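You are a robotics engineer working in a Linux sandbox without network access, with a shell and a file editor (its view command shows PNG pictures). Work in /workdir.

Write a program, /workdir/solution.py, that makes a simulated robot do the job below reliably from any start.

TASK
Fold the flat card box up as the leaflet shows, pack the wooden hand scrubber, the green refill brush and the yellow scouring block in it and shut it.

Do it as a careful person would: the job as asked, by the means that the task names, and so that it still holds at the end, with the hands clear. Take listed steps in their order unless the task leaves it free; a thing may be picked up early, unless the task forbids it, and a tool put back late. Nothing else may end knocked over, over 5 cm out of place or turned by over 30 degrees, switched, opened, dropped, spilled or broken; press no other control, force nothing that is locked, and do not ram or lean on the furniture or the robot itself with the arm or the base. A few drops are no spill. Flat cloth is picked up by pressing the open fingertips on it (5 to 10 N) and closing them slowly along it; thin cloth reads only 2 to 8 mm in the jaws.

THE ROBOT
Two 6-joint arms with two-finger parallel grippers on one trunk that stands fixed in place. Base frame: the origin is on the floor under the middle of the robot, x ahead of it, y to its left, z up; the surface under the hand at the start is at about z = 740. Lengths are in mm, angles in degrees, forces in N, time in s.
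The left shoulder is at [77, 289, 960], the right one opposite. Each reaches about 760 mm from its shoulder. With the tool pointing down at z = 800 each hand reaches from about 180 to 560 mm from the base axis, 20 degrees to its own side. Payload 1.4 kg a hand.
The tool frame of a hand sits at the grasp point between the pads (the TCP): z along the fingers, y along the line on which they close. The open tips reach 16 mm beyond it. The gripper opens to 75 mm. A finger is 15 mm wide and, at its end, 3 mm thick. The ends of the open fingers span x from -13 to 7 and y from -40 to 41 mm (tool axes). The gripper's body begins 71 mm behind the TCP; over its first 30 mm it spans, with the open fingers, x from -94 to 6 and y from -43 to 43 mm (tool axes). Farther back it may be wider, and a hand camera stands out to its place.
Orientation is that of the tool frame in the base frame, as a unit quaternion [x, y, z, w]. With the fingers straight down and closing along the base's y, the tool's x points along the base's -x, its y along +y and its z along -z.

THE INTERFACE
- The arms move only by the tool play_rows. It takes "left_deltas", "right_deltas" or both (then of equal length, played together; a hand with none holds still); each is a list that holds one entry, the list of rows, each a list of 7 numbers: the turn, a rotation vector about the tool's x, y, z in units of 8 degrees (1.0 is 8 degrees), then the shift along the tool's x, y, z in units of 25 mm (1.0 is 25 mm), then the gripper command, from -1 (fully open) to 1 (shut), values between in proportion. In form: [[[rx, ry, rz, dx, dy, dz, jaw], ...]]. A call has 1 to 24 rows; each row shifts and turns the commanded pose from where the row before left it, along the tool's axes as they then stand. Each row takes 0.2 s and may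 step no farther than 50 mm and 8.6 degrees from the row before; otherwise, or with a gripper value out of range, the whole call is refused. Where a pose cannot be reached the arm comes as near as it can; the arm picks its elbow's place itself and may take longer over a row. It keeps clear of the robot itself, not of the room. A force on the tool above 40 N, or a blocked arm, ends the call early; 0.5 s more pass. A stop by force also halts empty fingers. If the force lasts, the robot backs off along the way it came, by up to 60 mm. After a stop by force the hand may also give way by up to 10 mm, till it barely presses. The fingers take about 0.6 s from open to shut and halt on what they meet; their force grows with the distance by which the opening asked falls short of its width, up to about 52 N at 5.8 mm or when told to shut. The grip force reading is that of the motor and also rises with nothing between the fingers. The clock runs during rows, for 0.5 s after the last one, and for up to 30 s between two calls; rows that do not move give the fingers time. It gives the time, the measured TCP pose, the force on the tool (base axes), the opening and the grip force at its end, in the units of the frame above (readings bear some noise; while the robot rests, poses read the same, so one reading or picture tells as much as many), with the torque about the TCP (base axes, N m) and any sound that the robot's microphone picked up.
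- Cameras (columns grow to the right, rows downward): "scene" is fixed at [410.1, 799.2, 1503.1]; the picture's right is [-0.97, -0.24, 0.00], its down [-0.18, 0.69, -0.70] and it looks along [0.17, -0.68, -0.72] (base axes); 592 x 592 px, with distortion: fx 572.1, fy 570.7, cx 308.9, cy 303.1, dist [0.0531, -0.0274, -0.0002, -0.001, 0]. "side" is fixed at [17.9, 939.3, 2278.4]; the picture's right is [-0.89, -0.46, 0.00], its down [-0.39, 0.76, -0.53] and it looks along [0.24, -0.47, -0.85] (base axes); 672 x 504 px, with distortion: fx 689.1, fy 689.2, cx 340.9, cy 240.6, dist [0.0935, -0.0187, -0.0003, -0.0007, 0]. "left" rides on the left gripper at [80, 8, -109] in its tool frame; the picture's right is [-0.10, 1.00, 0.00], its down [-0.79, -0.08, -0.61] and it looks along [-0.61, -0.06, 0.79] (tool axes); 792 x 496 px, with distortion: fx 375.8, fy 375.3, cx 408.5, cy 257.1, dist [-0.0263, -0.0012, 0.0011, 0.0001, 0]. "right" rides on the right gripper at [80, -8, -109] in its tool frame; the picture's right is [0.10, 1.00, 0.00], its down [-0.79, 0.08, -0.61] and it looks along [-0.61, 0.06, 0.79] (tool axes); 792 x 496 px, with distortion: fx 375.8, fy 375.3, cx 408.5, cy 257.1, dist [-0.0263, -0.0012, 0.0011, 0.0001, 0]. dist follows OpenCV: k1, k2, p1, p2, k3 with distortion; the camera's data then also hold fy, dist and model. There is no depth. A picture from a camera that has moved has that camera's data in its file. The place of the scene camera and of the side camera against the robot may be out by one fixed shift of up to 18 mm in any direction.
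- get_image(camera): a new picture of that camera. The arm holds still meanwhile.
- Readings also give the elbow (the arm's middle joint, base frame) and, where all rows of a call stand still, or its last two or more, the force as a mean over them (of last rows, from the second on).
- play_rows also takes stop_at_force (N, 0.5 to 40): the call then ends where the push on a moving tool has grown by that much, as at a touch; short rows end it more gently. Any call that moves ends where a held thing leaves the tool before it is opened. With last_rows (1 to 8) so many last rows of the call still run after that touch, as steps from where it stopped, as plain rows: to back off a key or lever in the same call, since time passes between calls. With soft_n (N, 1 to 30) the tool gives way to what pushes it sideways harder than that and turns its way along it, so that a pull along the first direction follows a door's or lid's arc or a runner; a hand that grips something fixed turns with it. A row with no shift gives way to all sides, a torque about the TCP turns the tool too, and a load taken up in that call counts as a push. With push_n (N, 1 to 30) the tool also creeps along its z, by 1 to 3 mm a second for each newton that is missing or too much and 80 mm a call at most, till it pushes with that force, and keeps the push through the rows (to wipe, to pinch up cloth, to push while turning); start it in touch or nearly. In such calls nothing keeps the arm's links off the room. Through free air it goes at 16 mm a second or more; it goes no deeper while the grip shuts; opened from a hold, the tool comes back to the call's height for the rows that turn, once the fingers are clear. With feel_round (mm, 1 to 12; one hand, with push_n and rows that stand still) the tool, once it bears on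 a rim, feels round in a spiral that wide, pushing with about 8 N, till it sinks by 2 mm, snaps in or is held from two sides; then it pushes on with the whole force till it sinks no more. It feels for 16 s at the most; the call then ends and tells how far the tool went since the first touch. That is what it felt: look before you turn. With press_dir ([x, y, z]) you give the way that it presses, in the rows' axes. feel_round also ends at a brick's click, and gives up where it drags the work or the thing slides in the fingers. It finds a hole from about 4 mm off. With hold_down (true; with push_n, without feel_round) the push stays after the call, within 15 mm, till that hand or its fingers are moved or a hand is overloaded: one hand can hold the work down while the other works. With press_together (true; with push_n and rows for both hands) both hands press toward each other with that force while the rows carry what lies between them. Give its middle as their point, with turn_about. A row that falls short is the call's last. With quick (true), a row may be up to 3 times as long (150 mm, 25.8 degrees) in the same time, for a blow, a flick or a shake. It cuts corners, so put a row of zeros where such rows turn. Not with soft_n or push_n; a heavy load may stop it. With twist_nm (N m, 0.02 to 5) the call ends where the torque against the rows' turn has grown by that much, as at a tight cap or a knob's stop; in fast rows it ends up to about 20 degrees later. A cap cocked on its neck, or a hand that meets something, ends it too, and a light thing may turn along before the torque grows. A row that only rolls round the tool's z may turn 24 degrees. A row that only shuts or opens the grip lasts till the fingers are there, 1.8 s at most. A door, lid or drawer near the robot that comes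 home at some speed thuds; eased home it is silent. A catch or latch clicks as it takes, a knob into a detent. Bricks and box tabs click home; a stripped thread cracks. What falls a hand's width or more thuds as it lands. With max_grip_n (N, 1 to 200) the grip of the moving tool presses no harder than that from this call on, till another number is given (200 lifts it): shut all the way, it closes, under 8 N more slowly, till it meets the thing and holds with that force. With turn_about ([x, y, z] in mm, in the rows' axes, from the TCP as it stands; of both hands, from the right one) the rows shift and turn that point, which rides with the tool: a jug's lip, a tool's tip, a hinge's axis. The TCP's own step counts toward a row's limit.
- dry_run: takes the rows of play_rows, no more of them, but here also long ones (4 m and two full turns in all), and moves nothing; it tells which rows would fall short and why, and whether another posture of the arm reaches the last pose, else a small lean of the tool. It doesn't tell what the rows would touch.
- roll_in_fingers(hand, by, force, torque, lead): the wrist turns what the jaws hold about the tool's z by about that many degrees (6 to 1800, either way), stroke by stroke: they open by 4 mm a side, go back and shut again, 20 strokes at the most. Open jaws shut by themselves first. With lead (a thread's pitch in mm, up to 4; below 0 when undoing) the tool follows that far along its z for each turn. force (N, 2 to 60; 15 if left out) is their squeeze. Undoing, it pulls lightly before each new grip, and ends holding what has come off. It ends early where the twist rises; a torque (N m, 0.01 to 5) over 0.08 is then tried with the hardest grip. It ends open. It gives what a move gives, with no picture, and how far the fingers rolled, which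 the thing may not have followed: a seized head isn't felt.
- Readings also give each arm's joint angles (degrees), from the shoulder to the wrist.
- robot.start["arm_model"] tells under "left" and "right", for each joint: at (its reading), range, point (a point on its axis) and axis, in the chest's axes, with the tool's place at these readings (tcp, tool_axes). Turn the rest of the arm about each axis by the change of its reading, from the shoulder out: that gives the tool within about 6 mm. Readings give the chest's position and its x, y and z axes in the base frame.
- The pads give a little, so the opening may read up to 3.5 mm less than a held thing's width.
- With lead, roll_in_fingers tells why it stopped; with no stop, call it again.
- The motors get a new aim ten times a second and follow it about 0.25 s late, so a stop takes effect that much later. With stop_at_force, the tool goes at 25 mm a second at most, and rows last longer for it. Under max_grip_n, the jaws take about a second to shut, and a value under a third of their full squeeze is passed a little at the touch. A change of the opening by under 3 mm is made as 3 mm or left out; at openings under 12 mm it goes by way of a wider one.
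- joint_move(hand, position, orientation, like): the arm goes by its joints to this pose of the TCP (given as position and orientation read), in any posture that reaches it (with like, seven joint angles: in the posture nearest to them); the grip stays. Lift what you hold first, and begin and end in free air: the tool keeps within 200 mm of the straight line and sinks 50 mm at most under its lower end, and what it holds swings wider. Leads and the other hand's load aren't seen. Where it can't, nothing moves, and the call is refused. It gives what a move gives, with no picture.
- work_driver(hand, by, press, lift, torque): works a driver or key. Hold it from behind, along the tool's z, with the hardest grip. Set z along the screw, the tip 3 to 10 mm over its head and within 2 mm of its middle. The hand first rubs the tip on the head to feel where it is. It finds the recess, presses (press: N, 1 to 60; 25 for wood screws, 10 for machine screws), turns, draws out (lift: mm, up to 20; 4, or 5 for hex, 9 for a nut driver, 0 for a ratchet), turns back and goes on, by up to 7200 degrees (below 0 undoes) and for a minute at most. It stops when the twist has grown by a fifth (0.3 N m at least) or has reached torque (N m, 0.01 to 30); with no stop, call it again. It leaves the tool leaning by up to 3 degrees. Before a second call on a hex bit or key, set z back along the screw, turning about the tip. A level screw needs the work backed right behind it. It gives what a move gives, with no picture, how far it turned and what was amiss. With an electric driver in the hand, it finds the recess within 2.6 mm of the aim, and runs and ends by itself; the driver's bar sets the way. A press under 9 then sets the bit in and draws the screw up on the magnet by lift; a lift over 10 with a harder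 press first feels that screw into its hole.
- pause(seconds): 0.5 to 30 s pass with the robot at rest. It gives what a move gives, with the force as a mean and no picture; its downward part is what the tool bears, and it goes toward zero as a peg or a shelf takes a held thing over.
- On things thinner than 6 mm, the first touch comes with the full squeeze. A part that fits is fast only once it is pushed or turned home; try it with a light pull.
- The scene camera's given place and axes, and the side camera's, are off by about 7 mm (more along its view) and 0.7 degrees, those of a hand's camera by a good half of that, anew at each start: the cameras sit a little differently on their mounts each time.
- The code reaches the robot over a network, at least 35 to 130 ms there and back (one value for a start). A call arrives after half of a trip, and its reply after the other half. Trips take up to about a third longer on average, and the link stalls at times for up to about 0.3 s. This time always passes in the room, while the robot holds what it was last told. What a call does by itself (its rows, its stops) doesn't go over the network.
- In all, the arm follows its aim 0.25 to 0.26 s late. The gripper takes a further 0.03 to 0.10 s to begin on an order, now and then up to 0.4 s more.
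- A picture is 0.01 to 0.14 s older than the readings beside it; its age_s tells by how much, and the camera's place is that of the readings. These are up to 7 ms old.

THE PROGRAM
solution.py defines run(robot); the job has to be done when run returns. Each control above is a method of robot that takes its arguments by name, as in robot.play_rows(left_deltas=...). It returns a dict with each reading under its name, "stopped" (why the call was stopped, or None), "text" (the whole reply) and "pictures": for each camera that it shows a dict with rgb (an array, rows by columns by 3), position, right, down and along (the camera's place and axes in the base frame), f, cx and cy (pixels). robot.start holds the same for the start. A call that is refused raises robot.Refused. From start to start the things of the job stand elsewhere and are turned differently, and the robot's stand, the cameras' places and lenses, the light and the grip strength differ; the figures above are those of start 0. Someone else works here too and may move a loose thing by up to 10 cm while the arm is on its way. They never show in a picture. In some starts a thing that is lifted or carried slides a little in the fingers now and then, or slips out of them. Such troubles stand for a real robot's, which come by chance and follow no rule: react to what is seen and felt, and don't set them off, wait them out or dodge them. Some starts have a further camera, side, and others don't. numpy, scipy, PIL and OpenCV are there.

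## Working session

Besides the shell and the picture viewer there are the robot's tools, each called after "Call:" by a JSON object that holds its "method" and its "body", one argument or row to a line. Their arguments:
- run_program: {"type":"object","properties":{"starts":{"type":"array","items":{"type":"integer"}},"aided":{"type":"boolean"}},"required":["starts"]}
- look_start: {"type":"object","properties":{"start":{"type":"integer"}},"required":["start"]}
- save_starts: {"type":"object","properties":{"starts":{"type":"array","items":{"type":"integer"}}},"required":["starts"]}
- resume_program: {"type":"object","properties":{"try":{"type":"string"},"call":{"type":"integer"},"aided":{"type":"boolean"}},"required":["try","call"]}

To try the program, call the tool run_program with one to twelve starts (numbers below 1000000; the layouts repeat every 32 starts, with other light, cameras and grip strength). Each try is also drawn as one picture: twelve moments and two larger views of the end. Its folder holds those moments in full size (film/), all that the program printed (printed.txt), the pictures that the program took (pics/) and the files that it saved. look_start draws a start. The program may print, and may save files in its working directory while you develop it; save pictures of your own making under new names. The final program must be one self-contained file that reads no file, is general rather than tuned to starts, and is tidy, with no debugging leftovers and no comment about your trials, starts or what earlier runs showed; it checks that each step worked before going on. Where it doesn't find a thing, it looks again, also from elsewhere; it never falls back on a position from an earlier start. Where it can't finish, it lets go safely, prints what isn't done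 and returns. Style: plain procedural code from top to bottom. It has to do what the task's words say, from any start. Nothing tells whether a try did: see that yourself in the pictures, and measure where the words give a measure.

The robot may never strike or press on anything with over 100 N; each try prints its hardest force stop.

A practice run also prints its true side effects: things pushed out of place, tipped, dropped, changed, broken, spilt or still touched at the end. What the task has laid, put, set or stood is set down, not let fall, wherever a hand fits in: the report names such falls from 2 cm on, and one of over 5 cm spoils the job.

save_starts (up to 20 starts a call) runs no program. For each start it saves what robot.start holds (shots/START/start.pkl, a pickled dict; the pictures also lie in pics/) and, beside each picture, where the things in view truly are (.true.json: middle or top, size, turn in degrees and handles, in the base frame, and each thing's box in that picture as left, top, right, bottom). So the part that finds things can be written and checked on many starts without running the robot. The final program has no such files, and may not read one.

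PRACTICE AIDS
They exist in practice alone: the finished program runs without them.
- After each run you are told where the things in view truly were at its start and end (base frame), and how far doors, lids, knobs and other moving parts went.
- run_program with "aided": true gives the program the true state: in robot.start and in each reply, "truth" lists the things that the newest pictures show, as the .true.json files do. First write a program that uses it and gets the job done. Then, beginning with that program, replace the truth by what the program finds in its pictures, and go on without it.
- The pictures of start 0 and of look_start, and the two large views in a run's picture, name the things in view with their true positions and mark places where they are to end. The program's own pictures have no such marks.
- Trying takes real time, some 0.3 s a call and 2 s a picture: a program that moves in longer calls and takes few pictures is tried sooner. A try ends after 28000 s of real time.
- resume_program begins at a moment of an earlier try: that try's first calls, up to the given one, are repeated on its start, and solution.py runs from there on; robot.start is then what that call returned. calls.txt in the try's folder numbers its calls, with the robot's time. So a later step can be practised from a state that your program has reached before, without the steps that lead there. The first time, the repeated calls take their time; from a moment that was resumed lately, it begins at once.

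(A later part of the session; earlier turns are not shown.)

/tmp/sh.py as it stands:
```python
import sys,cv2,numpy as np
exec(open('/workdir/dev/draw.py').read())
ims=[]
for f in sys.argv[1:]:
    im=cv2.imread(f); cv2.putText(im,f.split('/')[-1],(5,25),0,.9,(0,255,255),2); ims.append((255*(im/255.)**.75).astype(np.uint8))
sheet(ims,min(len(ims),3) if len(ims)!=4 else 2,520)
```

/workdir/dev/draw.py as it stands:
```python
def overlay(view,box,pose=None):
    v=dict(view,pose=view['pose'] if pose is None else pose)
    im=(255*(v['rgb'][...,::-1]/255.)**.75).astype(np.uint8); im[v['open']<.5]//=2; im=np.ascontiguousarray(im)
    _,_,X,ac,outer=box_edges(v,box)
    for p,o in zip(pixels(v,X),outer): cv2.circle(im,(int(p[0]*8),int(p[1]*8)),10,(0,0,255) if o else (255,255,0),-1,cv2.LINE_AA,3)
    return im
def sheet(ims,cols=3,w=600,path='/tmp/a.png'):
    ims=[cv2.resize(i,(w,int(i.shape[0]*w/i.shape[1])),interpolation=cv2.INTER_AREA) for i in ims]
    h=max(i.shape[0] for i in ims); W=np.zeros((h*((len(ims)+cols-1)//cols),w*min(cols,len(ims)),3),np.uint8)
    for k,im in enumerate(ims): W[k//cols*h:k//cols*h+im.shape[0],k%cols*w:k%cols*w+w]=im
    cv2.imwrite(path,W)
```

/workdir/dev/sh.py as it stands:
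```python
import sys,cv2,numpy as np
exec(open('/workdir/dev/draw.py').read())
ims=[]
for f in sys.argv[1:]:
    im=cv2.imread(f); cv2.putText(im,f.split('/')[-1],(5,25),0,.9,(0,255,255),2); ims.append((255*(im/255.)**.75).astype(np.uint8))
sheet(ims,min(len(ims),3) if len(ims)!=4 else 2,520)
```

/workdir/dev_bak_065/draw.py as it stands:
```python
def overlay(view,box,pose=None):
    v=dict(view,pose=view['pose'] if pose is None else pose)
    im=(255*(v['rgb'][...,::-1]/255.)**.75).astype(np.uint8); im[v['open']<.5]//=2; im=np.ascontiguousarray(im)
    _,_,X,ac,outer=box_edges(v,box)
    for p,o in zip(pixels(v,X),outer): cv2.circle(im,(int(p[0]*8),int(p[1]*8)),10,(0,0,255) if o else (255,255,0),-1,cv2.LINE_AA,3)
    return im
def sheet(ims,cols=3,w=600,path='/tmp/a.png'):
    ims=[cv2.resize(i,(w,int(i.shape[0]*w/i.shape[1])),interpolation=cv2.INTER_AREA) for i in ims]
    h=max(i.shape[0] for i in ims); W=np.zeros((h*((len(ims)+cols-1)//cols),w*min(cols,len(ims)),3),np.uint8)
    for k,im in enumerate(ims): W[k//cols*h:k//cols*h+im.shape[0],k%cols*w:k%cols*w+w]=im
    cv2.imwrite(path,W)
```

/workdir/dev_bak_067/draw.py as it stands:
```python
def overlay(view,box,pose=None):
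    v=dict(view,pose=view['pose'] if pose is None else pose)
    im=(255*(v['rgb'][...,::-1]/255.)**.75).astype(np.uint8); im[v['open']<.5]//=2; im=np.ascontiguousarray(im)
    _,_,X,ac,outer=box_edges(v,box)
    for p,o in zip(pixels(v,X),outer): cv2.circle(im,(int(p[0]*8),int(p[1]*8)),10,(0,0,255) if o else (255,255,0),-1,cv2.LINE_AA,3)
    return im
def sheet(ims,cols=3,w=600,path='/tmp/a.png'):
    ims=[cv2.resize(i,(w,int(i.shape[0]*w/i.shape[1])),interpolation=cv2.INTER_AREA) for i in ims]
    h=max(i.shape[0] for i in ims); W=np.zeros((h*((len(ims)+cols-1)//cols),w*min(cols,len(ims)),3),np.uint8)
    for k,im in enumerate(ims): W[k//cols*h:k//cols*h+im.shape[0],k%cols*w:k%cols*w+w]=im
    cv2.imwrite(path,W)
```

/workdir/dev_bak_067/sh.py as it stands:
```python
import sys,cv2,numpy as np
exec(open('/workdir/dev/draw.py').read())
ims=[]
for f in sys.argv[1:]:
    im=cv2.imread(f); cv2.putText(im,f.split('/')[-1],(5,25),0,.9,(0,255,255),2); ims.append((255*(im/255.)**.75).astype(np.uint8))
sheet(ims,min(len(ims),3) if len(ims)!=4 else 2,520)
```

```bash
cd /workdir; ls runs/068_start131 | grep "^s0[45]" | tr '\n' ' '; grep -E "k[4-9] " runs/068_start131/log.txt | head -5 | cut -c1-200;  grep -E "k[4-9] " runs/068_start163/log.txt | cut -c1-200; python3 dev/sh.py runs/068_start131/s04[89]_k*.png $(ls runs/068_start163/s*_k7.png) $(ls runs/068_start131/pics/*left.png | head -0)
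```

```text
s040_k4.png s046_k4.png s047_k5.png s048_k6.png s049_k7.png s053_k4.png s054_k5.png s055_k6.png s056_k7.png s057_k8.png s058_k9.png  [1N 36.3]    k4 2N gap 36 err [-3.6  4.5  0.8] LF=91 RF=90 LB=86 RB=89 FW=90 WT=25 IW=7 r,off [31.1 -2. ] tip [ 10.3 -71.5  75.9] F [-1. -2.  5.]
 [0N 35.6]    k4 2N gap 36 err [-5.7  3.2  0. ] RS=89 LF=91 LB=86 FW=90 WT=21 IW=4 r,off [17.7  0.8] tip [ -1.9 -79.2  65.4] F [-5. -5.  2.]
    k5 2N gap 46 err [-5.7  3.3  0.1] RS=89 LF=93 RF=96 LB=86 FW=91 WT=36 IW=10 r,off [-26.7  -1.2] tip [ -1.6 -74.2  57.4] F [-3. -5.  6.]
    k6 3N gap 40 err [-5.7  3.3  0.1] RS=89 LF=97 RF=102 LB=86 FW=91 WT=60 IW=10 r,off [20.5  2.5] tip [ -1.  -65.3  49.6] F [-3. -5.  7.]
    k7 8N gap 31 err [-5.7  3.2  0.1] LS=86 RS=88 LF=98 RF=98 LB=86 FW=91 WT=74 IW=11 r,off [21.   0.8] tip [ -0.7 -61.4  48.5] F [-3. -7. 13.]
 [3N 36.4]    k4 2N gap 36 err [-4.2  5.5  0.6] LF=90 LB=87 RB=90 FW=90 WT=26 IW=7 r,off [32.5 -2.4] tip [ 18.  -70.1  76.6] F [-6. -5.  3.]
 [3N 35.8]    k4 2N gap 36 err [-5.8  2.9  0.1] RS=90 LF=91 LB=87 FW=90 WT=22 IW=5 r,off [21.   0.7] tip [  0.6 -76.8  67.8] F [ 2. -2.  4.]
    k5 3N gap 46 err [-5.8  2.9  0.1] RS=90 LF=92 RF=92 LB=87 FW=91 WT=35 IW=10 r,off [22.2  1.8] tip [  0.8 -72.7  59.9] F [ 1. -3.  6.]
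    k6 5N gap 40 err [-5.8  2.9  0.1] LS=86 RS=90 LF=96 RF=95 LB=87 FW=91 WT=66 IW=10 r,off [23.8  0.8] tip [  1.3 -62.1  49.7] F [ 0. -1.  7.]
    k7 7N gap 30 err [-5.8  2.9  0.1] LS=90 RS=90 LF=95 LB=87 FW=90 WT=92 IW=11 r,off [20.1 -0.5] tip [  1.5 -62.4  42.2] F [ 2. -2. 10.]
    k8 7N gap 20 err [-5.9  2.9  0.1] LS=91 RS=90 LF=90 LB=87 FW=90 WT=98 IW=39 r,off [15.7 -2.6] tip [  1.3 -66.   40.2] F [ 4. -1.  6.]
    k9 7N gap 18 err [-5.8  2.9  0.1] LS=90 RS=90 LF=90 LB=87 FW=90 WT=98 IW=55 r,off [19.6 -2.4] tip [  1.  -67.2  35.3] F [ 0. -5. 11.]
```

View /tmp/a.png

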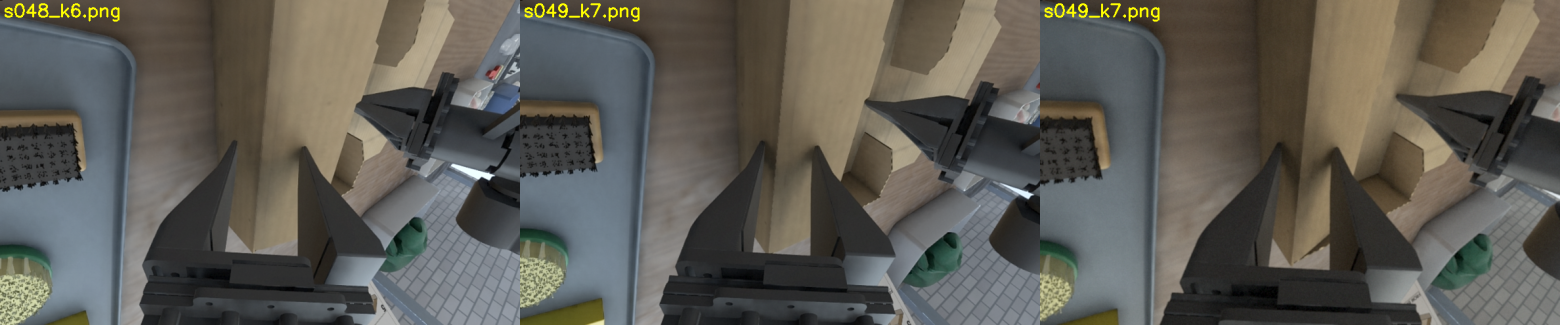

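```bash
cd /workdir/dev; cat parts.txt; wc -l *.py | tail -40; cat b.sh
```

```text
a_geom.py b_move.py c_model.py g_see.py h_start.py i_items.py j_look.py d_fold.py e_pack.py f_shut.py k_main.py
    14 mksum.py
    30 mock.py
    38 mock2.py
    10 off.py
    27 pk.py
    11 pr.py
    15 realviews.py
     6 sh.py
    14 sheet.py
     8 sub.py
    12 t1.py
     9 t10.py
     7 t11.py
     8 t12.py
     4 t13.py
     9 t14.py
     6 t15.py
    12 t16.py
    13 t17.py
    15 t2.py
    11 t3.py
    19 t4.py
     9 t5.py
     6 t6.py
    16 t7.py
    16 t8.py
    12 t9.py
    28 vlib.py
    11 vs.py
    16 x1.py
    18 x2.py
    13 x3.py
    13 x4.py
     7 y1.py
     5 y2.py
    11 y3.py
     8 y4.py
    12 z1.py
    11 z2.py
  3184 total
#!/bin/bash
# b.sh [STOP] [RUN STEP]   (env SHOWS=0 to skip the debug pictures)
cd /workdir/dev; r=None; [ -n "$2" ] && r="('$2', $3)"
{ cat $(cat parts.txt) harness.py; echo "STOP, RESUME, SHOWS = ${1:-None}, $r, ${SHOWS:-1}"; [ -n "$EXTRA" ] && cat $EXTRA; } > ../solution.py; python3 -m py_compile ../solution.py; python3 -m pyflakes ../solution.py 2>/dev/null
```

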